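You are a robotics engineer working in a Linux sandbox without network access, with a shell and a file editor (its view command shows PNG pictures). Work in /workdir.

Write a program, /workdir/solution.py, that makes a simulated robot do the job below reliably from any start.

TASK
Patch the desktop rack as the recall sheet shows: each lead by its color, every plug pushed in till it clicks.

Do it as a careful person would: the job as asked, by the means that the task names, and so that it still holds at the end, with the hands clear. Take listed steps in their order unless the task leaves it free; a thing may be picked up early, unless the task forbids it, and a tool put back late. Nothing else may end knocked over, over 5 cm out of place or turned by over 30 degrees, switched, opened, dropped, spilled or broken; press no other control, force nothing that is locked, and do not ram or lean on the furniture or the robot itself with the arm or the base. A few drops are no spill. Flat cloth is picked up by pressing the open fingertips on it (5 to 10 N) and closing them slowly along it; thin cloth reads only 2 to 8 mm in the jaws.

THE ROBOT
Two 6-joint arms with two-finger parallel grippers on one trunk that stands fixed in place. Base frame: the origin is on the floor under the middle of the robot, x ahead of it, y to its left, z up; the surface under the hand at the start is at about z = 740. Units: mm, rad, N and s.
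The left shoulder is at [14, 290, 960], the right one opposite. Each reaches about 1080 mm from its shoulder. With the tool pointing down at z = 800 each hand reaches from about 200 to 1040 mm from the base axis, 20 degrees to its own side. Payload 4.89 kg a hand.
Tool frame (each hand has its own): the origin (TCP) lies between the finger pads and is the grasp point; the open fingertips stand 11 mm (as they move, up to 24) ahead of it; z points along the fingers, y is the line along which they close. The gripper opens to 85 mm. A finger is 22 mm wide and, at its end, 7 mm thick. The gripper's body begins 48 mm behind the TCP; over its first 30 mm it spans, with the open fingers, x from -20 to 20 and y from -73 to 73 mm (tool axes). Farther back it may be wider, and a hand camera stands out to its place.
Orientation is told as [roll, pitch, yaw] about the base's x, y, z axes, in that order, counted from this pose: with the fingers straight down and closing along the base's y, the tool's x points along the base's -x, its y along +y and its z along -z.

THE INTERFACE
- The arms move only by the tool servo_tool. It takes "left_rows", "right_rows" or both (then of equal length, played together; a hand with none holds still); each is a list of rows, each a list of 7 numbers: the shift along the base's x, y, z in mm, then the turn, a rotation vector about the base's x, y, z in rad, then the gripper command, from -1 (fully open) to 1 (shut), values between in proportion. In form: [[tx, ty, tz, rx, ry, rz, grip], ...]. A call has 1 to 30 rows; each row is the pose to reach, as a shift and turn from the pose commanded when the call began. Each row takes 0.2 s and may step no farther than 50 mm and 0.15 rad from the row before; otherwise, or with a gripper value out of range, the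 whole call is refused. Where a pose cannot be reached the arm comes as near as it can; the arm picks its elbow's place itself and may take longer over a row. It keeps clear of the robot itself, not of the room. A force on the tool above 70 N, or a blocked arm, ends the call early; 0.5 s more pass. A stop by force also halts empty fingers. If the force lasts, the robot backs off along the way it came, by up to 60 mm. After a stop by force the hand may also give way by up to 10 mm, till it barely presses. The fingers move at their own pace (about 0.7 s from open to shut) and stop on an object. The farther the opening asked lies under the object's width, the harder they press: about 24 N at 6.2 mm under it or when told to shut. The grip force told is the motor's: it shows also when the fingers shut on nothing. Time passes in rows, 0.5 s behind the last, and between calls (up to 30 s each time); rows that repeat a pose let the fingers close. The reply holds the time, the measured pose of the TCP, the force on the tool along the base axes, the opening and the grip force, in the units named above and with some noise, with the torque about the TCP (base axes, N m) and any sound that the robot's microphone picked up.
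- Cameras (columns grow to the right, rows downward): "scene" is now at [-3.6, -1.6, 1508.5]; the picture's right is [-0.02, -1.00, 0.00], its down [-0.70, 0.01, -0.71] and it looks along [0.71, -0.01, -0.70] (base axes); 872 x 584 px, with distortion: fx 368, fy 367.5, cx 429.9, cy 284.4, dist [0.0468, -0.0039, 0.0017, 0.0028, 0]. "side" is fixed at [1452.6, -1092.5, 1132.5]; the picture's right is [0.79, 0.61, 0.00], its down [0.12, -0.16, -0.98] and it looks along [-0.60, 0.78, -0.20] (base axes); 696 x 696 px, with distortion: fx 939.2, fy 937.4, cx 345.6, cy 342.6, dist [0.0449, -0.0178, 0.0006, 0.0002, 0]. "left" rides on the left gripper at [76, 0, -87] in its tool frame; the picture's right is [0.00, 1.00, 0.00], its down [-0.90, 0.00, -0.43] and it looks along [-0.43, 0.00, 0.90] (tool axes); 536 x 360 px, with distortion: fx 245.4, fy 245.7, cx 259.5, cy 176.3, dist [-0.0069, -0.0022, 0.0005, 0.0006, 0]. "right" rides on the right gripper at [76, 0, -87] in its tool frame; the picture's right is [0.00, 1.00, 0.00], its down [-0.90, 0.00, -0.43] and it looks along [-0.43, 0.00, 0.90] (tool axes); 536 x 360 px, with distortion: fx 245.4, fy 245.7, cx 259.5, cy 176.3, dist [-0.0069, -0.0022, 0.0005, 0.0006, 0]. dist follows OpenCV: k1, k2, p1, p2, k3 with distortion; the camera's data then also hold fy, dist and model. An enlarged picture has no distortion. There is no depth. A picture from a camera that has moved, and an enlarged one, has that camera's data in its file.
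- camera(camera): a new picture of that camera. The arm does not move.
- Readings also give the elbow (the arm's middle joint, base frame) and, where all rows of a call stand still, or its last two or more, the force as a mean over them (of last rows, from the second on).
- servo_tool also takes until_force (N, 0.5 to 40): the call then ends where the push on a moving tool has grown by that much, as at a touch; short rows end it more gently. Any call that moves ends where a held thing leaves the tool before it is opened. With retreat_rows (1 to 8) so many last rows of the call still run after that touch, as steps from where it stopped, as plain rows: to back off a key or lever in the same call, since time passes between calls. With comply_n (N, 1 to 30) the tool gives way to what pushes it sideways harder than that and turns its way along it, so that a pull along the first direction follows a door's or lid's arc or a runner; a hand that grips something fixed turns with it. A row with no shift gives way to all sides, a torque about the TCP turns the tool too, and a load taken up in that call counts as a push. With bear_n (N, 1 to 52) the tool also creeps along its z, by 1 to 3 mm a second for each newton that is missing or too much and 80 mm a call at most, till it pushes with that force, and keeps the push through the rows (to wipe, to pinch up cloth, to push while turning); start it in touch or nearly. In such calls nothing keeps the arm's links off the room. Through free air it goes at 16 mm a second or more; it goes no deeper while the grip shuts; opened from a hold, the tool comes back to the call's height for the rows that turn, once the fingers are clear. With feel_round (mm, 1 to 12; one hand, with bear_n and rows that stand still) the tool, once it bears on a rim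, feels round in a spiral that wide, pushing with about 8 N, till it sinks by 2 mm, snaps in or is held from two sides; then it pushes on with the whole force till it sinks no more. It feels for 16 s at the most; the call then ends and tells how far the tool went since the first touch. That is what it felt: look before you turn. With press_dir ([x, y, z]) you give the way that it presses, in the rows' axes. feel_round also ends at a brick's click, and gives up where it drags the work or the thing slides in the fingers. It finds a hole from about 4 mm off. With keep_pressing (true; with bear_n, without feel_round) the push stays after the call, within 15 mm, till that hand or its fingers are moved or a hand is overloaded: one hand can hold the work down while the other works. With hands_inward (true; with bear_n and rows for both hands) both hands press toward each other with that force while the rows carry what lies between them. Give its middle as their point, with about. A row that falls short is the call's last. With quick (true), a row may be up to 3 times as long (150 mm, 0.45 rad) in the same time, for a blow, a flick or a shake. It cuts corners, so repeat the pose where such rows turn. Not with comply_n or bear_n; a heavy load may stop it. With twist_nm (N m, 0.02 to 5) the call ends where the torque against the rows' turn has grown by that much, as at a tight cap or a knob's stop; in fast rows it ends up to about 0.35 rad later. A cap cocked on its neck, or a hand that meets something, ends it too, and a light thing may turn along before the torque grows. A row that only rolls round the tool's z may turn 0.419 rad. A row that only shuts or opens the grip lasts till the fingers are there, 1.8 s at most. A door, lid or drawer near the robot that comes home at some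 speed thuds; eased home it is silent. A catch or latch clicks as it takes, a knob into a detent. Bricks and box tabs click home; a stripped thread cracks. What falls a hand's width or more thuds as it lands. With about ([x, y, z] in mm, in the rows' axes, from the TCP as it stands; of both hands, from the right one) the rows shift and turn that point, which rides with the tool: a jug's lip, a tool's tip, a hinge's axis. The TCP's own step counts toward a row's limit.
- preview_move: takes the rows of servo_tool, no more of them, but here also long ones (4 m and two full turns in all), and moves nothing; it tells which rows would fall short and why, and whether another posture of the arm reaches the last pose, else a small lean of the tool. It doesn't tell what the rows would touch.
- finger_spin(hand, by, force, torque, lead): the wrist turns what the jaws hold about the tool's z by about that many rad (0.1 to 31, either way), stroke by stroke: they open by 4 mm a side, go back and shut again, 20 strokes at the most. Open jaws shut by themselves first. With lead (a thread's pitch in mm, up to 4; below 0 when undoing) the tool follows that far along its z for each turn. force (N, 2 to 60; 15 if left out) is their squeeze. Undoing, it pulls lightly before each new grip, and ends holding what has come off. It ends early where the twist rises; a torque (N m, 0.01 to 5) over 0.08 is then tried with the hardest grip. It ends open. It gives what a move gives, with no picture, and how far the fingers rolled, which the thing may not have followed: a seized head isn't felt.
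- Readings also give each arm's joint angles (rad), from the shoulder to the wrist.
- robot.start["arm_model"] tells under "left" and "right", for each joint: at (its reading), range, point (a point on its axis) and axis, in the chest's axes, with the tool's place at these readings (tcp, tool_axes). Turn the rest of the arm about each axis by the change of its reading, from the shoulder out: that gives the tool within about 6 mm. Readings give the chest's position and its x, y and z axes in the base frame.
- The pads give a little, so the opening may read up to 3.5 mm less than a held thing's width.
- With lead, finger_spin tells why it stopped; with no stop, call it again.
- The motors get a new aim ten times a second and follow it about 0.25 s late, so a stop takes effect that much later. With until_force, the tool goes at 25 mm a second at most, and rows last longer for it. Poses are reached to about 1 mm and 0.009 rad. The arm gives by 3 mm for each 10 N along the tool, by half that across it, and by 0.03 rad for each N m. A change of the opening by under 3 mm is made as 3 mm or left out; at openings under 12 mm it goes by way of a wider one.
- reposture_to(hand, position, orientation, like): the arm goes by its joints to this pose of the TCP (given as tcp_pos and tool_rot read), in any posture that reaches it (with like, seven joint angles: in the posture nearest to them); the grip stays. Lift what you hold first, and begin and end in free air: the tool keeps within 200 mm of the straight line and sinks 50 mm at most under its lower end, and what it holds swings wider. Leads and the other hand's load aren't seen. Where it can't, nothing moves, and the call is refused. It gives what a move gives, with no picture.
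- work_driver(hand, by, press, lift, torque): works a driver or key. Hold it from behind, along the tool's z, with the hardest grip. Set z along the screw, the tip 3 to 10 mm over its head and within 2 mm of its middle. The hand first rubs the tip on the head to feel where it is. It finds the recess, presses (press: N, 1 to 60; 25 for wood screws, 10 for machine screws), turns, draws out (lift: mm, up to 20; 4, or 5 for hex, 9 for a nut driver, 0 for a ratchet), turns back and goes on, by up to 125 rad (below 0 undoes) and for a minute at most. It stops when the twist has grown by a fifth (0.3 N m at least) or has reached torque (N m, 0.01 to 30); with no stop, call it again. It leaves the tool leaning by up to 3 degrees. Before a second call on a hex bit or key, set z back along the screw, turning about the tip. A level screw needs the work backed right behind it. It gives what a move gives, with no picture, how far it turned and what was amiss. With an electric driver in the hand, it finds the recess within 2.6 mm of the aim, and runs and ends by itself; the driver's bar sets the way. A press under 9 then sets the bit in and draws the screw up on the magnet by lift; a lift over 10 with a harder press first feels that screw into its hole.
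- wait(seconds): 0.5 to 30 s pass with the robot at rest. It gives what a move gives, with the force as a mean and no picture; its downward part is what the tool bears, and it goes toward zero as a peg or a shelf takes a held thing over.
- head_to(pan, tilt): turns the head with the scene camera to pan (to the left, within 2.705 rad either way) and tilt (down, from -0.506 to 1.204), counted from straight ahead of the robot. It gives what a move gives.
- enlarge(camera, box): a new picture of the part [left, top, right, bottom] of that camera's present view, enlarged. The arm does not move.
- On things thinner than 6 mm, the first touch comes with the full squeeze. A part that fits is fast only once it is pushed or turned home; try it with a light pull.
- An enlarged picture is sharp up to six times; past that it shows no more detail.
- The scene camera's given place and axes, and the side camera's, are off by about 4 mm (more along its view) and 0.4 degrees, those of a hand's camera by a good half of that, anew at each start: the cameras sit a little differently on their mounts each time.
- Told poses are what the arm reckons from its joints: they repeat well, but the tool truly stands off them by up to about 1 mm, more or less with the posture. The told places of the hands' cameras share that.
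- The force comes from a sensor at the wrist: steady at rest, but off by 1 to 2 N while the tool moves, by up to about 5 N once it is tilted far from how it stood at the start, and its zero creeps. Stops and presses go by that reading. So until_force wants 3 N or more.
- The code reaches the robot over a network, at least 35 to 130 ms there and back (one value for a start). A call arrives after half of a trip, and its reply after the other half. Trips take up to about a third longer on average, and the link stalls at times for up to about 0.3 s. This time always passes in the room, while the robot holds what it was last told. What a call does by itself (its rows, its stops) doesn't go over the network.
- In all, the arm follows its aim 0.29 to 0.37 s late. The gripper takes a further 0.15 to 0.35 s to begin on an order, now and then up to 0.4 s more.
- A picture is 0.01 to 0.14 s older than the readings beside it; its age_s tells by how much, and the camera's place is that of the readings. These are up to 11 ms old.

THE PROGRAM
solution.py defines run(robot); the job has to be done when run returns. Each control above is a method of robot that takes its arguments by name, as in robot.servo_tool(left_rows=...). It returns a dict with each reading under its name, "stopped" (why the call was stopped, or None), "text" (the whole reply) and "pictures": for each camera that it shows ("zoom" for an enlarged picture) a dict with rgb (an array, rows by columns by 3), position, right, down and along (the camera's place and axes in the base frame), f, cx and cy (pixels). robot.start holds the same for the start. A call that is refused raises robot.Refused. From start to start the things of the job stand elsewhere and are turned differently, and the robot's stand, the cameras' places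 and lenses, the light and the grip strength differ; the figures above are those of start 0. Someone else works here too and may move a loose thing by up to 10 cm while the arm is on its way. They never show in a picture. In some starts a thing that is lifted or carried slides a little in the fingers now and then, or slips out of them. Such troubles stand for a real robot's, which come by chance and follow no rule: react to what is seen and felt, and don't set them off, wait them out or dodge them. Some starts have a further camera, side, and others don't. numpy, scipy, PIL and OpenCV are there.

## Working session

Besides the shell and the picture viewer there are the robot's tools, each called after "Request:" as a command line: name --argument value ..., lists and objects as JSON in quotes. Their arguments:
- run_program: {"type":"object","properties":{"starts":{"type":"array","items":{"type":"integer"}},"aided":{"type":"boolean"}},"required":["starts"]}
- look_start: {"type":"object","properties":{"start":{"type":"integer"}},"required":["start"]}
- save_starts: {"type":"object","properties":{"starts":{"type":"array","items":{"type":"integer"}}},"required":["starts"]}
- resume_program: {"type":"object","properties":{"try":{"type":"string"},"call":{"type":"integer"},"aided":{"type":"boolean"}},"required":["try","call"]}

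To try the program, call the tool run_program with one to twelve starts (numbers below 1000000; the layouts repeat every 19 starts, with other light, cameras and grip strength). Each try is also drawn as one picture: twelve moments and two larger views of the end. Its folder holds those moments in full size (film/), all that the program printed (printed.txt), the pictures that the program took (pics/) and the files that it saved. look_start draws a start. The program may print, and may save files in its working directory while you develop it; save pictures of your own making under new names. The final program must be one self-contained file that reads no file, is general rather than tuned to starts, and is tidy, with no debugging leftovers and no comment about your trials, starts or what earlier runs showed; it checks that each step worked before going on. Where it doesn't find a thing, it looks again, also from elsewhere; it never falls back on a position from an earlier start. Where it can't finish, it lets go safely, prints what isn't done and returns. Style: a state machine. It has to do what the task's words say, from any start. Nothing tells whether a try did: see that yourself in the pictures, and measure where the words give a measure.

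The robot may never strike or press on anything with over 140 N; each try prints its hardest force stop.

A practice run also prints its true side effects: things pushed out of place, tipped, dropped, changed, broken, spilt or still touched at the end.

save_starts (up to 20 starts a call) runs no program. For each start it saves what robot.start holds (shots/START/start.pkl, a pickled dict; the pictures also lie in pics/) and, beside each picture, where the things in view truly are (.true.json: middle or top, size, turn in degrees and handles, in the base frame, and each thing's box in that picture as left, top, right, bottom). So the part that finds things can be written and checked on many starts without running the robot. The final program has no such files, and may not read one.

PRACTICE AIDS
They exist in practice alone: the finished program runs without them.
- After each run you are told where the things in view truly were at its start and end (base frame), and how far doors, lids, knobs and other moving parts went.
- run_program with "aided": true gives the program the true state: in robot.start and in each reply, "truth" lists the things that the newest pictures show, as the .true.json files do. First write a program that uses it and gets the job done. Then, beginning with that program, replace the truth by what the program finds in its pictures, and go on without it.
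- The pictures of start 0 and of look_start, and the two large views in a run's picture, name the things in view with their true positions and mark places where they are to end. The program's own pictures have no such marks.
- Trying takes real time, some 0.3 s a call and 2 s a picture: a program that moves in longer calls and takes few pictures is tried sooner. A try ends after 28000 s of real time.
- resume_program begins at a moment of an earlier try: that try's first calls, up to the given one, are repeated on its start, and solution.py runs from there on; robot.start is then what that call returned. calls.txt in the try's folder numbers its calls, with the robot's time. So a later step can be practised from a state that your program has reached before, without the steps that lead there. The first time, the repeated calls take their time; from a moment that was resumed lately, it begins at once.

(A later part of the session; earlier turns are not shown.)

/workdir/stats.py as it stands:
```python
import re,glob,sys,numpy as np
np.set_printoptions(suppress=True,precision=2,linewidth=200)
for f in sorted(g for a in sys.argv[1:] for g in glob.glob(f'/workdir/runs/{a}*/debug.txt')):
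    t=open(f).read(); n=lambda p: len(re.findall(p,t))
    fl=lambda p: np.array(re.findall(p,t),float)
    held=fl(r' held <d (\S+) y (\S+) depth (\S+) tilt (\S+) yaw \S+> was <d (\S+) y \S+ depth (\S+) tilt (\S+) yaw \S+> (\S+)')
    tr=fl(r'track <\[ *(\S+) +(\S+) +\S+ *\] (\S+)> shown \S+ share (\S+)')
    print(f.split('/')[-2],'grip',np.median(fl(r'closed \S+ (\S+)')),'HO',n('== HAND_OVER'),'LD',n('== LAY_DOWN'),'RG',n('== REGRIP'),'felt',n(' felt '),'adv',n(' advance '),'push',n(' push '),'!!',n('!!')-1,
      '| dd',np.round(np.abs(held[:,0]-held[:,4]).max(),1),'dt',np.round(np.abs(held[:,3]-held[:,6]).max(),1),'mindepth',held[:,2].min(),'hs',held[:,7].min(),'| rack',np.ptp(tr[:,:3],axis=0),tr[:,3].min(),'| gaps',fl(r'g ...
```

Request:
run_program --starts '[442909,599565,190648,174233,584159,711992,48990,242849,173444,151691,124486,581380]'

```text
start 442909: the program ran to its end; ended at 1040 s after 405 calls; force stops 0; side effects: none; picture: runs/023_start442909/film.png
truly, at the start (base frame, mm): red lead middle [823.0, -293.0, 748.0]; red plug middle [697.0, -307.0, 751.0], turned 87.0 degrees; red plug middle [699.0, -267.0, 751.0], turned 87.0 degrees; yellow lead middle [819.0, -370.0, 748.0]; yellow plug middle [693.0, -383.0, 751.0], turned 87.0 degrees; yellow plug middle [695.0, -343.0, 751.0], turned 87.0 degrees; green lead middle [815.0, -445.0, 748.0]; green plug middle [690.0, -459.0, 751.0], turned 87.0 degrees; green plug middle [692.0, -419.0, 751.0], turned 87.0 degrees; white lead middle [824.0, 225.0, 748.0]; white plug middle [699.0, 205.0, 751.0], turned 90.0 degrees; white plug middle [699.0, 245.0, 751.0], turned 90.0 degrees; blue lead middle [824.0, 325.0, 748.0]; blue plug middle [699.0, 305.0, 751.0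], turned 90.0 degrees; blue plug middle [699.0, 345.0, 751.0], turned 90.0 degrees; recall sheet middle [525.0, -50.0, 873.0], turned 90.0 degrees
truly, at the end (base frame, mm): red lead middle [881.0, -166.0, 766.0]; red plug middle [779.0, -99.0, 784.0], turned 87.0 degrees; red plug middle [775.0, -203.0, 784.0], turned 88.0 degrees; yellow lead middle [887.0, -124.0, 768.0]; yellow plug middle [780.0, -64.0, 784.0], turned 88.0 degrees; yellow plug middle [776.0, -168.0, 784.0], turned 88.0 degrees; green lead middle [879.0, -50.0, 776.0]; green plug middle [784.0, 41.0, 784.0], turned 87.0 degrees; green plug middle [777.0, -133.0, 784.0], turned 88.0 degrees; white lead middle [889.0, 30.0, 761.0]; white plug middle [785.0, 76.0, 784.0], turned 87.0 degrees; white plug middle [782.0, -29.0, 784.0], turned 89.0 degrees; blue lead middle [890.0, 68.0, 768.0]; blue plug middle [787.0, 111.0, 784.0], turned 88.0 degrees; blue plug middle [783.0, 6.0, 784.0], turned 88.0 degrees; teal t-shirt middle [560.0, 540.0, 767.0], its own corners (two of the hem, then the upper outer ends) [[537.0, 591.0, 748.0], [566.0, 536.0, 747.0], [498.0, 508.0, 746.0], [675.0, 584.0, 746.0]], the middle of its top edge [595.0, 495.0, 747.0], 22% lying open
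[404 t1036 p61] !! All plugs have clicked in as the sheet shows.
calls 405 pics 62 real s 1685

start 599565: the program ran to its end; ended at 970 s after 391 calls; force stops 0; side effects: none; picture: runs/023_start599565/film.png
truly, at the start (base frame, mm): red lead middle [927.0, -360.0, 748.0]; red plug middle [802.0, -381.0, 751.0], turned 90.0 degrees; red plug middle [802.0, -341.0, 751.0], turned 91.0 degrees; yellow lead middle [928.0, -436.0, 748.0]; yellow plug middle [803.0, -457.0, 751.0], turned 90.0 degrees; yellow plug middle [802.0, -417.0, 751.0], turned 90.0 degrees; green lead middle [928.0, -512.0, 748.0]; green plug middle [803.0, -533.0, 751.0], turned 90.0 degrees; green plug middle [803.0, -493.0, 751.0], turned 90.0 degrees; white lead middle [924.0, 175.0, 748.0]; white plug middle [799.0, 155.0, 751.0], turned 90.0 degrees; white plug middle [799.0, 195.0, 751.0], turned 90.0 degrees; blue lead middle [924.0, 275.0, 748.0]; blue plug middle [799.0, 255.0, 751.0], turned 90.0 degrees; blue plug middle [799.0, 295.0, 751.0], turned 90.0 degrees; recall sheet middle [624.0, -105.0, 873.0], turned 90.0 degrees
truly, at the end (base frame, mm): red lead middle [959.0, -211.0, 764.0]; red plug middle [850.0, -153.0, 784.0], turned 89.0 degrees; red plug middle [849.0, -258.0, 784.0], turned 90.0 degrees; yellow lead middle [961.0, -171.0, 767.0]; yellow plug middle [850.0, -118.0, 784.0], turned 90.0 degrees; yellow plug middle [849.0, -223.0, 784.0], turned 90.0 degrees; green lead middle [950.0, -99.0, 778.0]; green plug middle [850.0, -13.0, 784.0], turned 90.0 degrees; green plug middle [850.0, -188.0, 784.0], turned 90.0 degrees; white lead middle [960.0, -28.0, 765.0]; white plug middle [850.0, 22.0, 784.0], turned 89.0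 degrees; white plug middle [850.0, -83.0, 784.0], turned 90.0 degrees; blue lead middle [959.0, 9.0, 765.0]; blue plug middle [850.0, 57.0, 784.0], turned 90.0 degrees; blue plug middle [850.0, -48.0, 784.0], turned 90.0 degrees; teal t-shirt middle [660.0, 490.0, 767.0], its own corners (two of the hem, then the upper outer ends) [[637.0, 541.0, 748.0], [666.0, 486.0, 747.0], [598.0, 458.0, 746.0], [775.0, 534.0, 746.0]], the middle of its top edge [695.0, 445.0, 747.0], 22% lying open
[390 t964 p60] !! All plugs have clicked in as the sheet shows.
calls 391 pics 61 real s 1565

start 190648: the program ran to its end; ended at 1062 s after 400 calls; force stops 0; side effects: none; picture: runs/023_start190648/film.png
truly, at the start (base frame, mm): red lead middle [824.0, -195.0, 748.0]; red plug middle [700.0, -221.0, 751.0], turned 93.0 degrees; red plug middle [698.0, -181.0, 751.0], turned 93.0 degrees; yellow lead middle [828.0, -271.0, 748.0]; yellow plug middle [704.0, -297.0, 751.0], turned 93.0 degrees; yellow plug middle [702.0, -257.0, 751.0], turned 93.0 degrees; green lead middle [832.0, -347.0, 748.0]; green plug middle [708.0, -373.0, 751.0], turned 93.0 degrees; green plug middle [706.0, -333.0, 751.0], turned 93.0 degrees; white lead middle [824.0, 325.0, 748.0]; white plug middle [699.0, 305.0, 751.0], turned 90.0 degrees; white plug middle [699.0, 345.0, 751.0], turned 90.0 degrees; blue lead middle [824.0, 425.0, 748.0]; blue plug middle [699.0, 405.0, 751.0], turned 90.0 degrees; blue plug middle [699.0, 445.0, 751.0], turned 90.0 degrees; recall sheet middle [525.0, 50.0, 873.0], turned 90.0 degrees
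truly, at the end (base frame, mm): red lead middle [864.0, -58.0, 765.0]; red plug middle [756.0, 3.0, 784.0], turned 90.0 degrees; red plug middle [756.0, -102.0, 784.0], turned 91.0 degrees; yellow lead middle [866.0, -16.0, 767.0]; yellow plug middle [755.0, 38.0, 784.0], turned 90.0 degrees; yellow plug middle [756.0, -67.0, 784.0], turned 91.0 degrees; green lead middle [855.0, 56.0, 777.0]; green plug middle [755.0, 143.0, 784.0], turned 90.0 degrees; green plug middle [756.0, -32.0, 784.0], turned 91.0 degrees; white lead middle [865.0, 132.0, 765.0]; white plug middle [755.0, 178.0, 784.0], turned 90.0 degrees; white plug middle [755.0, 73.0, 784.0], turned 91.0 degrees; blue lead middle [864.0, 165.0, 765.0]; blue plug middle [755.0, 213.0, 784.0], turned 90.0 degrees; blue plug middle [755.0, 108.0, 784.0], turned 91.0 degrees; teal t-shirt middle [560.0, 640.0, 767.0], its own corners (two of the hem, then the upper outer ends) [[537.0, 691.0, 748.0], [566.0, 636.0, 747.0], [498.0, 608.0, 746.0], [675.0, 684.0, 746.0]], the middle of its top edge [595.0, 595.0, 747.0], 22% lying open
[399 t1058 p60] !! All plugs have clicked in as the sheet shows.
calls 400 pics 61 real s 1758

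start 174233: the program ran to its end; ended at 1020 s after 398 calls; force stops 0; side effects: none; picture: runs/023_start174233/film.png
truly, at the start (base frame, mm): red lead middle [865.0, -305.0, 748.0]; red plug middle [744.0, -345.0, 751.0], turned 99.0 degrees; red plug middle [738.0, -305.0, 751.0], turned 99.0 degrees; yellow lead middle [877.0, -381.0, 748.0]; yellow plug middle [756.0, -420.0, 751.0], turned 99.0 degrees; yellow plug middle [750.0, -380.0, 751.0], turned 99.0 degrees; green lead middle [888.0, -456.0, 748.0]; green plug middle [768.0, -495.0, 751.0], turned 99.0 degrees; green plug middle [762.0, -455.0, 751.0], turned 99.0 degrees; white lead middle [879.0, 223.0, 748.0]; white plug middle [753.0, 206.0, 751.0], turned 89.0 degrees; white plug middle [754.0, 246.0, 751.0], turned 89.0 degrees; blue lead middle [881.0, 324.0, 748.0]; blue plug middle [756.0, 306.0, 751.0], turned 89.0 degrees; blue plug middle [756.0, 346.0, 751.0], turned 89.0 degrees; recall sheet middle [575.0, -50.0, 873.0], turned 90.0 degrees
truly, at the end (base frame, mm): red lead middle [904.0, -164.0, 764.0]; red plug middle [798.0, -103.0, 784.0], turned 89.0 degrees; red plug middle [797.0, -208.0, 784.0], turned 90.0 degrees; yellow lead middle [909.0, -123.0, 767.0]; yellow plug middle [798.0, -68.0, 784.0], turned 89.0 degrees; yellow plug middle [797.0, -173.0, 784.0], turned 90.0 degrees; green lead middle [900.0, -51.0, 777.0]; green plug middle [799.0, 37.0, 784.0], turned 89.0 degrees; green plug middle [798.0, -138.0, 784.0], turned 90.0 degrees; white lead middle [909.0, 23.0, 765.0]; white plug middle [800.0, 72.0, 784.0], turned 89.0 degrees; white plug middle [799.0, -33.0, 784.0], turned 90.0 degrees; blue lead middle [910.0, 57.0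, 765.0]; blue plug middle [800.0, 107.0, 784.0], turned 89.0 degrees; blue plug middle [799.0, 2.0, 784.0], turned 90.0 degrees; teal t-shirt middle [610.0, 540.0, 767.0], its own corners (two of the hem, then the upper outer ends) [[587.0, 591.0, 748.0], [616.0, 536.0, 747.0], [548.0, 508.0, 746.0], [725.0, 584.0, 746.0]], the middle of its top edge [645.0, 495.0, 747.0], 22% lying open
[397 t1015 p60] !! All plugs have clicked in as the sheet shows.
calls 398 pics 61 real s 1682

start 584159: the program ran to its end; ended at 1042 s after 414 calls; force stops 0; side effects: none; picture: runs/023_start584159/film.png
truly, at the start (base frame, mm): red lead middle [980.0, -143.0, 748.0]; red plug middle [855.0, -163.0, 751.0], turned 90.0 degrees; red plug middle [855.0, -123.0, 751.0], turned 90.0 degrees; yellow lead middle [981.0, -219.0, 748.0]; yellow plug middle [856.0, -239.0, 751.0], turned 90.0 degrees; yellow plug middle [855.0, -199.0, 751.0], turned 90.0 degrees; green lead middle [981.0, -295.0, 748.0]; green plug middle [856.0, -315.0, 751.0], turned 90.0 degrees; green plug middle [856.0, -275.0, 751.0], turned 90.0 degrees; white lead middle [974.0, 375.0, 748.0]; white plug middle [849.0, 355.0, 751.0], turned 90.0 degrees; white plug middle [849.0, 395.0, 751.0], turned 90.0 degrees; blue lead middle [974.0, 475.0, 748.0]; blue plug middle [849.0, 455.0, 751.0], turned 90.0 degrees; blue plug middle [849.0, 495.0, 751.0], turned 90.0 degrees; recall sheet middle [675.0, 100.0, 873.0], turned 90.0 degrees
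truly, at the end (base frame, mm): red lead middle [1011.0, -8.0, 761.0]; red plug middle [901.0, 48.0, 784.0], turned 89.0 degrees; red plug middle [902.0, -57.0, 784.0], turned 90.0 degrees; yellow lead middle [1012.0, 31.0, 766.0]; yellow plug middle [901.0, 82.0, 784.0], turned 86.0 degrees; yellow plug middle [901.0, -22.0, 784.0], turned 90.0 degrees; green lead middle [1000.0, 102.0, 780.0]; green plug middle [901.0, 188.0, 784.0], turned -89.0 degrees; green plug middle [901.0, 13.0, 784.0], turned 90.0 degrees; white lead middle [1010.0, 176.0, 764.0]; white plug middle [901.0, 222.0, 784.0], turned 90.0 degrees; white plug middle [901.0, 118.0, 784.0], turned 90.0 degrees; blue lead middle [1011.0, 209.0, 765.0]; blue plug middle [901.0, 258.0, 784.0], turned 90.0 degrees; blue plug middle [901.0, 153.0, 784.0], turned 90.0 degrees; teal t-shirt middle [710.0, 690.0, 767.0], its own corners (two of the hem, then the upper outer ends) [[687.0, 741.0, 748.0], [716.0, 686.0, 747.0], [648.0, 658.0, 746.0], [825.0, 734.0, 746.0]], the middle of its top edge [745.0, 645.0, 747.0], 22% lying open
[413 t1038 p63] !! All plugs have clicked in as the sheet shows.
calls 414 pics 64 real s 1657

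start 711992: the program ran to its end; ended at 1085 s after 399 calls; force stops 0; side effects: none; picture: runs/023_start711992/film.png
truly, at the start (base frame, mm): red lead middle [813.0, -203.0, 748.0]; red plug middle [689.0, -225.0, 751.0], turned 91.0 degrees; red plug middle [688.0, -185.0, 751.0], turned 91.0 degrees; yellow lead middle [815.0, -280.0, 748.0]; yellow plug middle [690.0, -301.0, 751.0], turned 91.0 degrees; yellow plug middle [689.0, -261.0, 751.0], turned 91.0 degrees; green lead middle [816.0, -356.0, 748.0]; green plug middle [691.0, -377.0, 751.0], turned 91.0 degrees; green plug middle [691.0, -337.0, 751.0], turned 91.0 degrees; white lead middle [824.0, 325.0, 748.0]; white plug middle [699.0, 305.0, 751.0], turned 90.0 degrees; white plug middle [699.0, 345.0, 751.0], turned 90.0 degrees; blue lead middle [824.0, 425.0, 748.0]; blue plug middle [699.0, 405.0, 751.0], turned 90.0 degrees; blue plug middle [699.0, 445.0, 751.0], turned 90.0 degrees; recall sheet middle [525.0, 50.0, 873.0], turned 90.0 degrees
truly, at the end (base frame, mm): red lead middle [864.0, -64.0, 762.0]; red plug middle [759.0, -1.0, 784.0], turned 87.0 degrees; red plug middle [755.0, -105.0, 784.0], turned 89.0 degrees; yellow lead middle [867.0, -27.0, 766.0]; yellow plug middle [760.0, 34.0, 784.0], turned 88.0 degrees; yellow plug middle [757.0, -70.0, 784.0], turned 89.0 degrees; green lead middle [859.0, 49.0, 777.0]; green plug middle [763.0, 139.0, 784.0], turned 88.0 degrees; green plug middle [758.0, -35.0, 784.0], turned 89.0 degrees; white lead middle [871.0, 128.0, 765.0]; white plug middle [764.0, 174.0, 784.0], turned 88.0 degrees; white plug middle [761.0, 70.0, 784.0], turned 89.0 degrees; blue lead middle [872.0, 161.0, 766.0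]; blue plug middle [766.0, 209.0, 784.0], turned 88.0 degrees; blue plug middle [762.0, 105.0, 784.0], turned 88.0 degrees; teal t-shirt middle [560.0, 640.0, 767.0], its own corners (two of the hem, then the upper outer ends) [[537.0, 691.0, 748.0], [566.0, 636.0, 747.0], [498.0, 608.0, 746.0], [675.0, 684.0, 746.0]], the middle of its top edge [595.0, 595.0, 747.0], 22% lying open
[398 t1081 p61] !! All plugs have clicked in as the sheet shows.
calls 399 pics 62 real s 1799

start 48990: the program ran to its end; ended at 1019 s after 409 calls; force stops 0; side effects: none; picture: runs/023_start48990/film.png
truly, at the start (base frame, mm): red lead middle [977.0, -259.0, 748.0]; red plug middle [852.0, -276.0, 751.0], turned 89.0 degrees; red plug middle [853.0, -236.0, 751.0], turned 89.0 degrees; yellow lead middle [975.0, -335.0, 748.0]; yellow plug middle [850.0, -352.0, 751.0], turned 89.0 degrees; yellow plug middle [851.0, -312.0, 751.0], turned 89.0 degrees; green lead middle [973.0, -411.0, 748.0]; green plug middle [848.0, -428.0, 751.0], turned 89.0 degrees; green plug middle [849.0, -388.0, 751.0], turned 89.0 degrees; white lead middle [974.0, 275.0, 748.0]; white plug middle [849.0, 255.0, 751.0], turned 90.0 degrees; white plug middle [849.0, 295.0, 751.0], turned 90.0 degrees; blue lead middle [974.0, 375.0, 748.0]; blue plug middle [849.0, 355.0, 751.0], turned 90.0 degrees; blue plug middle [849.0, 395.0, 751.0], turned 90.0 degrees; recall sheet middle [675.0, 0.0, 873.0], turned 90.0 degrees
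truly, at the end (base frame, mm): red lead middle [1010.0, -109.0, 764.0]; red plug middle [901.0, -53.0, 784.0], turned 90.0 degrees; red plug middle [901.0, -157.0, 784.0], turned 90.0 degrees; yellow lead middle [1012.0, -69.0, 766.0]; yellow plug middle [901.0, -18.0, 784.0], turned 89.0 degrees; yellow plug middle [901.0, -122.0, 784.0], turned 90.0 degrees; green lead middle [1001.0, 2.0, 781.0]; green plug middle [901.0, 87.0, 784.0], turned -89.0 degrees; green plug middle [901.0, -87.0, 784.0], turned 90.0 degrees; white lead middle [1012.0, 71.0, 764.0]; white plug middle [901.0, 122.0, 784.0], turned 90.0 degrees; white plug middle [901.0, 18.0, 784.0], turned 90.0 degrees; blue lead middle [1011.0, 109.0, 765.0]; blue plug middle [901.0, 157.0, 784.0], turned 90.0 degrees; blue plug middle [901.0, 53.0, 784.0], turned 91.0 degrees; teal t-shirt middle [710.0, 590.0, 767.0], its own corners (two of the hem, then the upper outer ends) [[687.0, 641.0, 748.0], [716.0, 586.0, 747.0], [648.0, 558.0, 746.0], [825.0, 634.0, 746.0]], the middle of its top edge [745.0, 545.0, 747.0], 22% lying open
[408 t1015 p61] !! All plugs have clicked in as the sheet shows.
calls 409 pics 62 real s 1493

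start 242849: the program ran to its end; ended at 1061 s after 407 calls; force stops 0; side effects: none; picture: runs/023_start242849/film.png
truly, at the start (base frame, mm): red lead middle [972.0, -199.0, 748.0]; red plug middle [848.0, -224.0, 751.0], turned 92.0 degrees; red plug middle [847.0, -184.0, 751.0], turned 92.0 degrees; yellow lead middle [975.0, -275.0, 748.0]; yellow plug middle [851.0, -300.0, 751.0], turned 92.0 degrees; yellow plug middle [849.0, -260.0, 751.0], turned 92.0 degrees; green lead middle [978.0, -351.0, 748.0]; green plug middle [854.0, -376.0, 751.0], turned 92.0 degrees; green plug middle [852.0, -336.0, 751.0], turned 92.0 degrees; white lead middle [972.0, 323.0, 748.0]; white plug middle [847.0, 304.0, 751.0], turned 90.0 degrees; white plug middle [847.0, 344.0, 751.0], turned 90.0 degrees; blue lead middle [973.0, 424.0, 748.0]; blue plug middle [848.0, 404.0, 751.0], turned 90.0 degrees; blue plug middle [848.0, 444.0, 751.0], turned 90.0 degrees; recall sheet middle [675.0, 50.0, 873.0], turned 90.0 degrees
truly, at the end (base frame, mm): red lead middle [1010.0, -59.0, 764.0]; red plug middle [901.0, -3.0, 784.0], turned 90.0 degrees; red plug middle [901.0, -107.0, 784.0], turned 90.0 degrees; yellow lead middle [1012.0, -18.0, 766.0]; yellow plug middle [901.0, 32.0, 784.0], turned 90.0 degrees; yellow plug middle [901.0, -72.0, 784.0], turned 90.0 degrees; green lead middle [1001.0, 52.0, 781.0]; green plug middle [901.0, 137.0, 784.0], turned -89.0 degrees; green plug middle [901.0, -37.0, 784.0], turned 90.0 degrees; white lead middle [1011.0, 124.0, 764.0]; white plug middle [901.0, 172.0, 784.0], turned 90.0 degrees; white plug middle [901.0, 68.0, 784.0], turned 90.0 degrees; blue lead middle [1011.0, 160.0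, 765.0]; blue plug middle [901.0, 207.0, 784.0], turned 90.0 degrees; blue plug middle [901.0, 103.0, 784.0], turned 90.0 degrees; teal t-shirt middle [710.0, 640.0, 767.0], its own corners (two of the hem, then the upper outer ends) [[687.0, 691.0, 748.0], [716.0, 636.0, 747.0], [648.0, 608.0, 746.0], [825.0, 684.0, 746.0]], the middle of its top edge [745.0, 595.0, 747.0], 22% lying open
[406 t1055 p60] !! All plugs have clicked in as the sheet shows.
calls 407 pics 61 real s 1660

start 173444: the program ran to its end; ended at 1069 s after 407 calls; force stops 0; side effects: none; picture: runs/023_start173444/film.png
truly, at the start (base frame, mm): red lead middle [974.0, -299.0, 748.0]; red plug middle [849.0, -319.0, 751.0], turned 90.0 degrees; red plug middle [849.0, -279.0, 751.0], turned 90.0 degrees; yellow lead middle [974.0, -375.0, 748.0]; yellow plug middle [849.0, -395.0, 751.0], turned 90.0 degrees; yellow plug middle [849.0, -355.0, 751.0], turned 90.0 degrees; green lead middle [974.0, -451.0, 748.0]; green plug middle [849.0, -471.0, 751.0], turned 90.0 degrees; green plug middle [849.0, -431.0, 751.0], turned 90.0 degrees; white lead middle [974.0, 223.0, 748.0]; white plug middle [849.0, 203.0, 751.0], turned 90.0 degrees; white plug middle [849.0, 243.0, 751.0], turned 90.0 degrees; blue lead middle [973.0, 323.0, 748.0]; blue plug middle [848.0, 303.0, 751.0], turned 90.0 degrees; blue plug middle [848.0, 343.0, 751.0], turned 90.0 degrees; recall sheet middle [675.0, -50.0, 873.0], turned 90.0 degrees
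truly, at the end (base frame, mm): red lead middle [1009.0, -160.0, 764.0]; red plug middle [900.0, -103.0, 784.0], turned 90.0 degrees; red plug middle [900.0, -207.0, 784.0], turned 91.0 degrees; yellow lead middle [1011.0, -118.0, 766.0]; yellow plug middle [900.0, -68.0, 784.0], turned 90.0 degrees; yellow plug middle [900.0, -172.0, 784.0], turned 90.0 degrees; green lead middle [999.0, -48.0, 780.0]; green plug middle [899.0, 38.0, 784.0], turned -89.0 degrees; green plug middle [900.0, -137.0, 784.0], turned 90.0 degrees; white lead middle [1009.0, 22.0, 764.0]; white plug middle [899.0, 72.0, 784.0], turned 90.0 degrees; white plug middle [900.0, -32.0, 784.0], turned 91.0 degrees; blue lead middle [1009.0, 60.0, 765.0]; blue plug middle [899.0, 108.0, 784.0], turned 90.0 degrees; blue plug middle [900.0, 3.0, 784.0], turned 91.0 degrees; teal t-shirt middle [710.0, 540.0, 767.0], its own corners (two of the hem, then the upper outer ends) [[687.0, 591.0, 748.0], [716.0, 536.0, 747.0], [648.0, 508.0, 746.0], [825.0, 584.0, 746.0]], the middle of its top edge [745.0, 495.0, 747.0], 22% lying open
[406 t1064 p61] !! All plugs have clicked in as the sheet shows.
calls 407 pics 62 real s 1678

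start 151691: the program ran to its end; ended at 1042 s after 418 calls; force stops 0; side effects: none; picture: runs/023_start151691/film.png
truly, at the start (base frame, mm): red lead middle [813.0, -298.0, 748.0]; red plug middle [689.0, -326.0, 751.0], turned 93.0 degrees; red plug middle [687.0, -286.0, 751.0], turned 94.0 degrees; yellow lead middle [818.0, -374.0, 748.0]; yellow plug middle [694.0, -402.0, 751.0], turned 94.0 degrees; yellow plug middle [692.0, -362.0, 751.0], turned 94.0 degrees; green lead middle [822.0, -450.0, 748.0]; green plug middle [699.0, -478.0, 751.0], turned 93.0 degrees; green plug middle [696.0, -438.0, 751.0], turned 94.0 degrees; white lead middle [824.0, 225.0, 748.0]; white plug middle [699.0, 205.0, 751.0], turned 90.0 degrees; white plug middle [699.0, 245.0, 751.0], turned 90.0 degrees; blue lead middle [824.0, 325.0, 748.0]; blue plug middle [699.0, 305.0, 751.0], turned 90.0 degrees; blue plug middle [699.0, 345.0, 751.0], turned 90.0 degrees; lead tray middle [779.0, -376.0, 745.0], turned 94.0 degrees
truly, at the end (base frame, mm): red lead middle [871.0, -163.0, 763.0]; red plug middle [765.0, -102.0, 784.0], turned 90.0 degrees; red plug middle [765.0, -207.0, 784.0], turned 91.0 degrees; yellow lead middle [872.0, -128.0, 767.0]; yellow plug middle [764.0, -67.0, 784.0], turned 90.0 degrees; yellow plug middle [765.0, -172.0, 784.0], turned 91.0 degrees; green lead middle [862.0, -49.0, 775.0]; green plug middle [764.0, 38.0, 784.0], turned 90.0 degrees; green plug middle [765.0, -137.0, 784.0], turned 91.0 degrees; white lead middle [872.0, 29.0, 765.0]; white plug middle [764.0, 73.0, 784.0], turned 90.0 degrees; white plug middle [764.0, -32.0, 784.0], turned 91.0 degrees; blue lead middle [872.0, 64.0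, 765.0]; blue plug middle [764.0, 108.0, 784.0], turned 90.0 degrees; blue plug middle [764.0, 3.0, 784.0], turned 90.0 degrees; teal t-shirt middle [560.0, 540.0, 767.0], its own corners (two of the hem, then the upper outer ends) [[537.0, 591.0, 748.0], [566.0, 536.0, 747.0], [498.0, 508.0, 746.0], [675.0, 584.0, 746.0]], the middle of its top edge [595.0, 495.0, 747.0], 22% lying open
[417 t1038 p63] !! All plugs have clicked in as the sheet shows.
calls 418 pics 64 real s 1622

start 124486: the program ran to its end; ended at 1053 s after 427 calls; force stops 0; side effects: none; picture: runs/023_start124486/film.png
truly, at the start (base frame, mm): red lead middle [972.0, -209.0, 748.0]; red plug middle [847.0, -223.0, 751.0], turned 87.0 degrees; red plug middle [849.0, -183.0, 751.0], turned 87.0 degrees; yellow lead middle [969.0, -285.0, 748.0]; yellow plug middle [843.0, -299.0, 751.0], turned 87.0 degrees; yellow plug middle [845.0, -259.0, 751.0], turned 87.0 degrees; green lead middle [965.0, -361.0, 748.0]; green plug middle [839.0, -375.0, 751.0], turned 87.0 degrees; green plug middle [841.0, -335.0, 751.0], turned 87.0 degrees; white lead middle [974.0, 325.0, 748.0]; white plug middle [849.0, 305.0, 751.0], turned 90.0 degrees; white plug middle [849.0, 345.0, 751.0], turned 90.0 degrees; blue lead middle [974.0, 425.0, 748.0]; blue plug middle [849.0, 405.0, 751.0], turned 90.0 degrees; blue plug middle [849.0, 445.0, 751.0], turned 90.0 degrees; recall sheet middle [675.0, 50.0, 873.0], turned 90.0 degrees
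truly, at the end (base frame, mm): red lead middle [1011.0, -58.0, 764.0]; red plug middle [901.0, -3.0, 784.0], turned 89.0 degrees; red plug middle [901.0, -107.0, 784.0], turned 90.0 degrees; yellow lead middle [1012.0, -19.0, 766.0]; yellow plug middle [901.0, 32.0, 784.0], turned 89.0 degrees; yellow plug middle [901.0, -72.0, 784.0], turned 90.0 degrees; green lead middle [1000.0, 52.0, 781.0]; green plug middle [901.0, 137.0, 784.0], turned -89.0 degrees; green plug middle [901.0, -37.0, 784.0], turned 90.0 degrees; white lead middle [1011.0, 123.0, 764.0]; white plug middle [901.0, 172.0, 784.0], turned 90.0 degrees; white plug middle [901.0, 68.0, 784.0], turned 90.0 degrees; blue lead middle [1010.0, 160.0, 765.0]; blue plug middle [901.0, 207.0, 784.0], turned 90.0 degrees; blue plug middle [901.0, 103.0, 784.0], turned 90.0 degrees; teal t-shirt middle [710.0, 640.0, 767.0], its own corners (two of the hem, then the upper outer ends) [[687.0, 691.0, 748.0], [716.0, 636.0, 747.0], [648.0, 608.0, 746.0], [825.0, 684.0, 746.0]], the middle of its top edge [745.0, 595.0, 747.0], 22% lying open
[426 t1048 p62] !! All plugs have clicked in as the sheet shows.
calls 427 pics 63 real s 1548

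start 581380: the program ran to its end; ended at 1036 s after 421 calls; force stops 0; side effects: none; picture: runs/023_start581380/film.png
truly, at the start (base frame, mm): red lead middle [974.0, -149.0, 748.0]; red plug middle [849.0, -169.0, 751.0], turned 90.0 degrees; red plug middle [849.0, -129.0, 751.0], turned 90.0 degrees; yellow lead middle [974.0, -225.0, 748.0]; yellow plug middle [849.0, -245.0, 751.0], turned 90.0 degrees; yellow plug middle [849.0, -205.0, 751.0], turned 90.0 degrees; green lead middle [974.0, -301.0, 748.0]; green plug middle [849.0, -321.0, 751.0], turned 90.0 degrees; green plug middle [849.0, -281.0, 751.0], turned 90.0 degrees; white lead middle [974.0, 375.0, 748.0]; white plug middle [849.0, 355.0, 751.0], turned 90.0 degrees; white plug middle [849.0, 395.0, 751.0], turned 90.0 degrees; blue lead middle [974.0, 475.0, 748.0]; blue plug middle [849.0, 455.0, 751.0], turned 90.0 degrees; blue plug middle [849.0, 495.0, 751.0], turned 90.0 degrees; recall sheet middle [675.0, 100.0, 873.0], turned 90.0 degrees
truly, at the end (base frame, mm): red lead middle [1010.0, -11.0, 762.0]; red plug middle [901.0, 47.0, 784.0], turned 89.0 degrees; red plug middle [901.0, -57.0, 784.0], turned 90.0 degrees; yellow lead middle [1012.0, 30.0, 766.0]; yellow plug middle [901.0, 82.0, 784.0], turned 87.0 degrees; yellow plug middle [901.0, -22.0, 784.0], turned 90.0 degrees; green lead middle [1000.0, 102.0, 780.0]; green plug middle [901.0, 188.0, 784.0], turned -90.0 degrees; green plug middle [901.0, 13.0, 784.0], turned 90.0 degrees; white lead middle [1010.0, 175.0, 764.0]; white plug middle [901.0, 222.0, 784.0], turned 90.0 degrees; white plug middle [901.0, 118.0, 784.0], turned 91.0 degrees; blue lead middle [1011.0, 210.0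, 765.0]; blue plug middle [901.0, 257.0, 784.0], turned 90.0 degrees; blue plug middle [901.0, 153.0, 784.0], turned 90.0 degrees; teal t-shirt middle [710.0, 690.0, 767.0], its own corners (two of the hem, then the upper outer ends) [[687.0, 741.0, 748.0], [716.0, 686.0, 747.0], [648.0, 658.0, 746.0], [825.0, 734.0, 746.0]], the middle of its top edge [745.0, 645.0, 747.0], 22% lying open
[420 t1032 p63] !! All plugs have clicked in as the sheet shows.
calls 421 pics 64 real s 1546
```

```bash
cd /workdir && cp -r src src_023 && python3 stats.py 023 2>&1 | tail -40; grep -h '!!' runs/023_*/printed.txt | cut -c1-150
```

```text
023_start124486 grip 27.7 HO 1 LD 0 RG 2 felt 0 adv 10 push 12 !! 0 | dd 1.4 dt 0.5 mindepth 2.6 hs 0.82 | rack [1.6  1.6  0.54] 0.81 | gaps 0.75 0 cal [0.97 0.97] Fmax 23.8
023_start151691 grip 44.8 HO 1 LD 0 RG 0 felt 0 adv 10 push 10 !! 0 | dd 1.2 dt 5.7 mindepth 4.3 hs 0.73 | rack [1.5  1.2  0.46] 0.8 | gaps -0.75 0 cal [0.96 0.96] Fmax 24.3
023_start173444 grip 43.6 HO 1 LD 0 RG 0 felt 0 adv 10 push 10 !! 0 | dd 1.7 dt 0.6 mindepth 2.7 hs 0.76 | rack [1.9  1.1  0.77] 0.81 | gaps -0.75 0 cal [0.96 0.96] Fmax 27.1
023_start174233 grip 33.75 HO 0 LD 0 RG 0 felt 0 adv 10 push 10 !! 0 | dd 1.2 dt 0.6 mindepth 4.5 hs 0.81 | rack [3.1  1.4  0.87] 0.82 | gaps -1.0 0 cal [0.96 0.96] Fmax 22.2
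023_start190648 grip 24.7 HO 0 LD 0 RG 0 felt 1 adv 9 push 10 !! 0 | dd 1.5 dt 4.2 mindepth 4.1 hs 0.73 | rack [1.8  2.1  0.55] 0.77 | gaps -0.25 0 cal [0.96 0.96] Fmax 22.4
023_start242849 grip 24.6 HO 1 LD 0 RG 0 felt 0 adv 10 push 10 !! 0 | dd 1.3 dt 2.8 mindepth 2.8 hs 0.83 | rack [2.7  2.5  0.57] 0.78 | gaps 0.0 0 cal [0.97 0.97] Fmax 24.2
023_start442909 grip 27.9 HO 1 LD 0 RG 0 felt 1 adv 9 push 10 !! 0 | dd 1.6 dt 8.4 mindepth 3.3 hs 0.72 | rack [1.7  1.   0.39] 0.81 | gaps -0.25 0 cal [0.96 0.88] Fmax 24.8
023_start48990 grip 30.7 HO 1 LD 0 RG 0 felt 1 adv 12 push 10 !! 0 | dd 1.4 dt 4.1 mindepth 3.0 hs 0.85 | rack [1.3  1.6  0.49] 0.74 | gaps -0.5 0 cal [0.97 0.96] Fmax 23.4
023_start581380 grip 35.6 HO 3 LD 0 RG 0 felt 0 adv 10 push 10 !! 0 | dd 1.5 dt 1.9 mindepth 2.5 hs 0.85 | rack [1.7  2.8  0.73] 0.79 | gaps -0.5 0 cal [0.97 0.97] Fmax 24.8
023_start584159 grip 26.5 HO 3 LD 0 RG 0 felt 2 adv 8 push 10 !! 0 | dd 1.6 dt 0.5 mindepth 1.4 hs 0.83 | rack [2.7 3.4 0.7] 0.74 | gaps -0.5 0 cal [0.97 0.96] Fmax 26.4
023_start599565 grip 43.95 HO 0 LD 0 RG 0 felt 0 adv 11 push 10 !! 0 | dd 1.5 dt 3.2 mindepth 4.8 hs 0.74 | rack [2.1  2.1  0.43] 0.79 | gaps -0.75 0 cal [0.96 0.96] Fmax 24.4
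023_start711992 grip 33.6 HO 1 LD 0 RG 0 felt 0 adv 10 push 10 !! 0 | dd 1.0 dt 0.6 mindepth 4.5 hs 0.79 | rack [1.8  2.1  0.64] 0.81 | gaps -1.0 0 cal [0.96 0.97] Fmax 22.9
[426 t1048 p62] !! All plugs have clicked in as the sheet shows.
[417 t1038 p63] !! All plugs have clicked in as the sheet shows.
[406 t1064 p61] !! All plugs have clicked in as the sheet shows.
[397 t1015 p60] !! All plugs have clicked in as the sheet shows.
[399 t1058 p60] !! All plugs have clicked in as the sheet shows.
[406 t1055 p60] !! All plugs have clicked in as the sheet shows.
[404 t1036 p61] !! All plugs have clicked in as the sheet shows.
[408 t1015 p61] !! All plugs have clicked in as the sheet shows.
[420 t1032 p63] !! All plugs have clicked in as the sheet shows.
[413 t1038 p63] !! All plugs have clicked in as the sheet shows.
[390 t964 p60] !! All plugs have clicked in as the sheet shows.
[398 t1081 p61] !! All plugs have clicked in as the sheet shows.
```

View /workdir/runs/023_start442909/film.png

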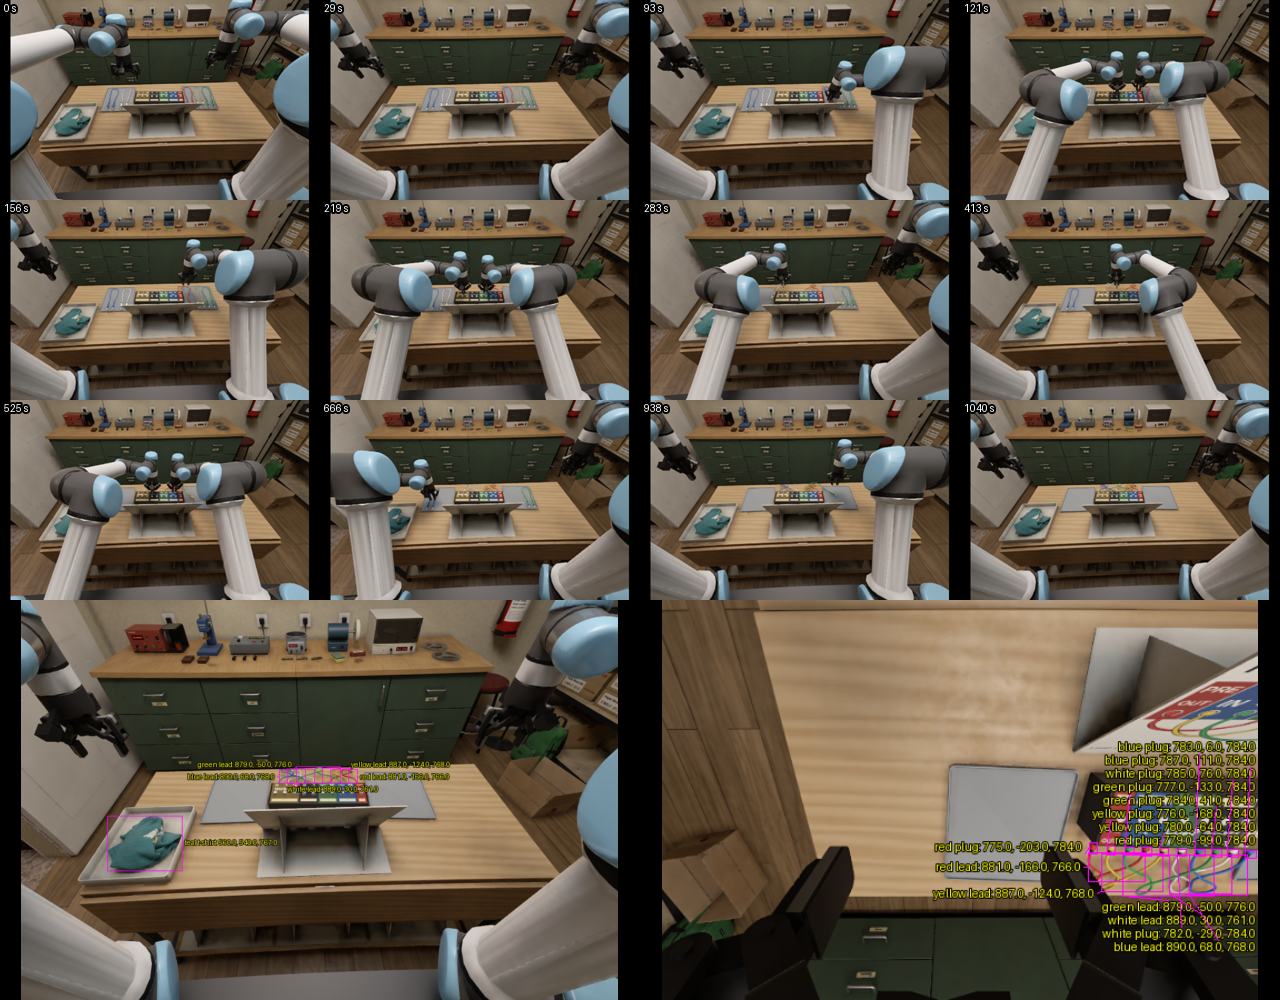

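```bash
cd /workdir && cat x_fault.py; cat debug.py
```

```text
import os
MAX_SETBACKS=22
START=int(re.search(r'start(\d+)',os.getcwd()).group(1)) if re.search(r'start(\d+)',os.getcwd()) else int(abs(hash(os.getcwd())))%1000
RNG=np.random.default_rng(START)
FAULTS=dict(zip(RNG.permutation(10).tolist(),['carry','lift','misses','lay','once']))
def due(job,kind):
    k=len(job.clicked)
    if FAULTS.get(k)==kind:
        del FAULTS[k]; D('!! INJECT',kind,k); return True
def drop(hand):
    D('drop at',PL(hand.held.out_of(hand.pose)))
    hand.open_to(30.0); hand.rest(); hand.open_to(0.0)
_ct=Job.carry_through
def carry_through(self,hand,corners):
    caller=sys._getframe(1).f_code.co_name
    if caller=='carry' and FAULTS.get(len(self.clicked))=='carry':
        poses=list(path_through([hand.pose,*corners],10,0.1))
        if len(poses)>4 and RNG.random()<0.7 and due(self,'carry'):
            n=RNG.integers(1,len(poses)-1)
            hand.follow(poses[:n],step=10.0,until_force=12.0); drop(hand); corners=poses[n:n+2]
    if caller=='pick' and due(self,'lift') or caller=='insert' and due(self,'ready'):
        hand.follow(corners,step=10.0,until_force=12.0); drop(hand); corners=corners[-1:]
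    return _ct(self,hand,corners)
Job.carry_through=carry_through
_aim=Job.aim
def aim(self):
    s=_aim(self)
    return State.LAY_DOWN if due(self,'lay') else s
Job.aim=aim
_pick=Job.pick
def pick(self):
    if due(self,'moved'):
        self.plug=Plug(self.plug.p+np.array([50,30*np.sign(self.plug.p[1]-self.desk.rack.p[1]),0]),self.plug.axis)
    return _pick(self)
Job.pick=pick
_steady=Job.steady
def steady(self):
    s=_steady(self)
    k=len(self.clicked)
    if FAULTS.get(k)=='misses' and (self.misses<MAX_MISSES or due(self,'misses')): raise Setback('injected')
    return s
Job.steady=steady
_advance=Job.advance
def advance(self):
    if due(self,'once'): raise Setback('injected in the mouth')
    return _advance(self)
Job.advance=advance
_mc=Hand.settle
HO=[START%2]
def settle(self,*a,**k):
    _mc(self,*a,**k)
    if sys._getframe(1).f_code.co_name=='hand_over' and HO[0]:
        HO[0]=0; D('!! INJECT hand-over'); raise Setback('injected in the hand-over')
Hand.settle=settle
D('cwd',os.getcwd(),START,FAULTS)
import pickle, sys, traceback, io, copy, time as _time
np.set_printoptions(suppress=True, precision=1, linewidth=200)
LOG=[]; CALLS=[]; SNAPS={}; CUR={'calls':0,'pics':0,'time':0,'t0':_time.time()}; OUT=[]
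def D(*a):
    OUT.append(' '.join([f"[{CUR['calls']} t{CUR['time']:.0f} p{len(LOG)-1}]"]+[str(round(float(x),2) if isinstance(x,(float,np.floating)) else x) for x in a]))
_print=print
def print(*a): D('!!',*a); _print(OUT[-1])
def PL(p): return f"<{p.p} yaw {np.degrees(np.arctan2(p.axis[1],p.axis[0])):.1f} pitch {np.degrees(np.arcsin(p.axis[2])):.1f}>"
def HL(h): return f"<d {-h.p@h.axis+ (h.axis[2]*fingertip_z(12)):.1f} y {h.p[1]:.2f} depth {fingertip_z(12)-(h.p[2]-h.p[0]/h.axis[0]*h.axis[2]):.1f} tilt {np.degrees(np.arcsin(h.axis[2])):.1f} yaw {np.degrees(h.axis[1]):.1f}>"
def RK(r): return f"<{r.p} {np.degrees(np.arctan2(r.R[1,0],r.R[0,0])):.2f}>"
def TEST_OFFSET(job): return np.zeros(3)
def STATUS(job):
    h,Rk=job.grip.hand,job.desk.rack.R; tip=h.held.at(-PIN)
    return 'depth',job.depth(),'F',h.force-job.free,'at',(Rk.T@(h.pose.to_world(tip)-job.desk.jack(job.jack).p))[1:]
class _P(pickle.Pickler):
    def persistent_id(self,o):
        if o is CUR.get('robot'): return 'robot'
        if isinstance(o,np.ndarray) and o.size>20000: return 'big'
        if isinstance(o,type) and globals().get(o.__name__) is o and o.__module__==Job.__module__: return 'class:'+o.__name__
        if isinstance(o,State): return 'state:'+o.name
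def SNAP(job,state):
    D('==',state.name,job.colour,job.jack)
    f=io.BytesIO()
    try: _P(f).dump((job,state)); SNAPS[CUR['calls'],state.name]=f.getvalue()
    except Exception as e: D('snap failed',e)
def UNSNAP(blob,robot):
    class U(pickle.Unpickler):
        def persistent_load(self,k): return robot if k=='robot' else None if k=='big' else State[k[6:]] if k.startswith('state:') else globals()[k[6:]]
    return U(io.BytesIO(blob)).load()
_call=Link.call
def call(self,control,**a):
    r=_call(self,control,**a); CUR['calls']+=1; CUR['time']=r.get('time',CUR['time'])
    if control in('camera','enlarge'):
        n=a['camera']; d=dict(r['pictures']['zoom' if control=='enlarge' else n]); rgb=d.pop('rgb')
        d['jpg']=cv2.imencode('.jpg',np.ascontiguousarray(rgb[...,2::-1]),[1,95])[1]
        f=sys._getframe(2)
        e=dict(tag=f.f_code.co_name,data=d,hand=n,call=CUR['calls'],truth=r.get('truth'))
        if n in HANDS: e.update(p=np.array(r.get(n+'_tcp_pos',self.readings[n+'_tcp_pos'])),R=Rotation.from_euler('xyz',self.readings[n+'_tool_rot']).as_matrix()@DOWN,width=self.readings[n+'_width'])
        LOG.append(e)
    else:
        CALLS.append((CUR['calls'],control,a,r['text']))
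        extra=[l for l in r['text'].split('\n') if not l.startswith(('left_','right_','time','chest','head')) and 'joints allow' not in l and 'as much as was asked' not in l]
        if extra: D('  reply:',' '.join(extra)[:300])
    return r
Link.call=call
_run=run
def run(robot):
    CUR['robot']=robot
    try: _run(robot)
    except Exception: traceback.print_exc(file=sys.stdout); OUT.append(traceback.format_exc())
    finally:
        _print('calls',CUR['calls'],'pics',len(LOG),'real s',round(_time.time()-CUR['t0']))
        pickle.dump(dict(log=LOG,calls=CALLS,snaps=SNAPS),open('log.pkl','wb')); open('debug.txt','w').write('\n'.join(OUT)+'\n')
```

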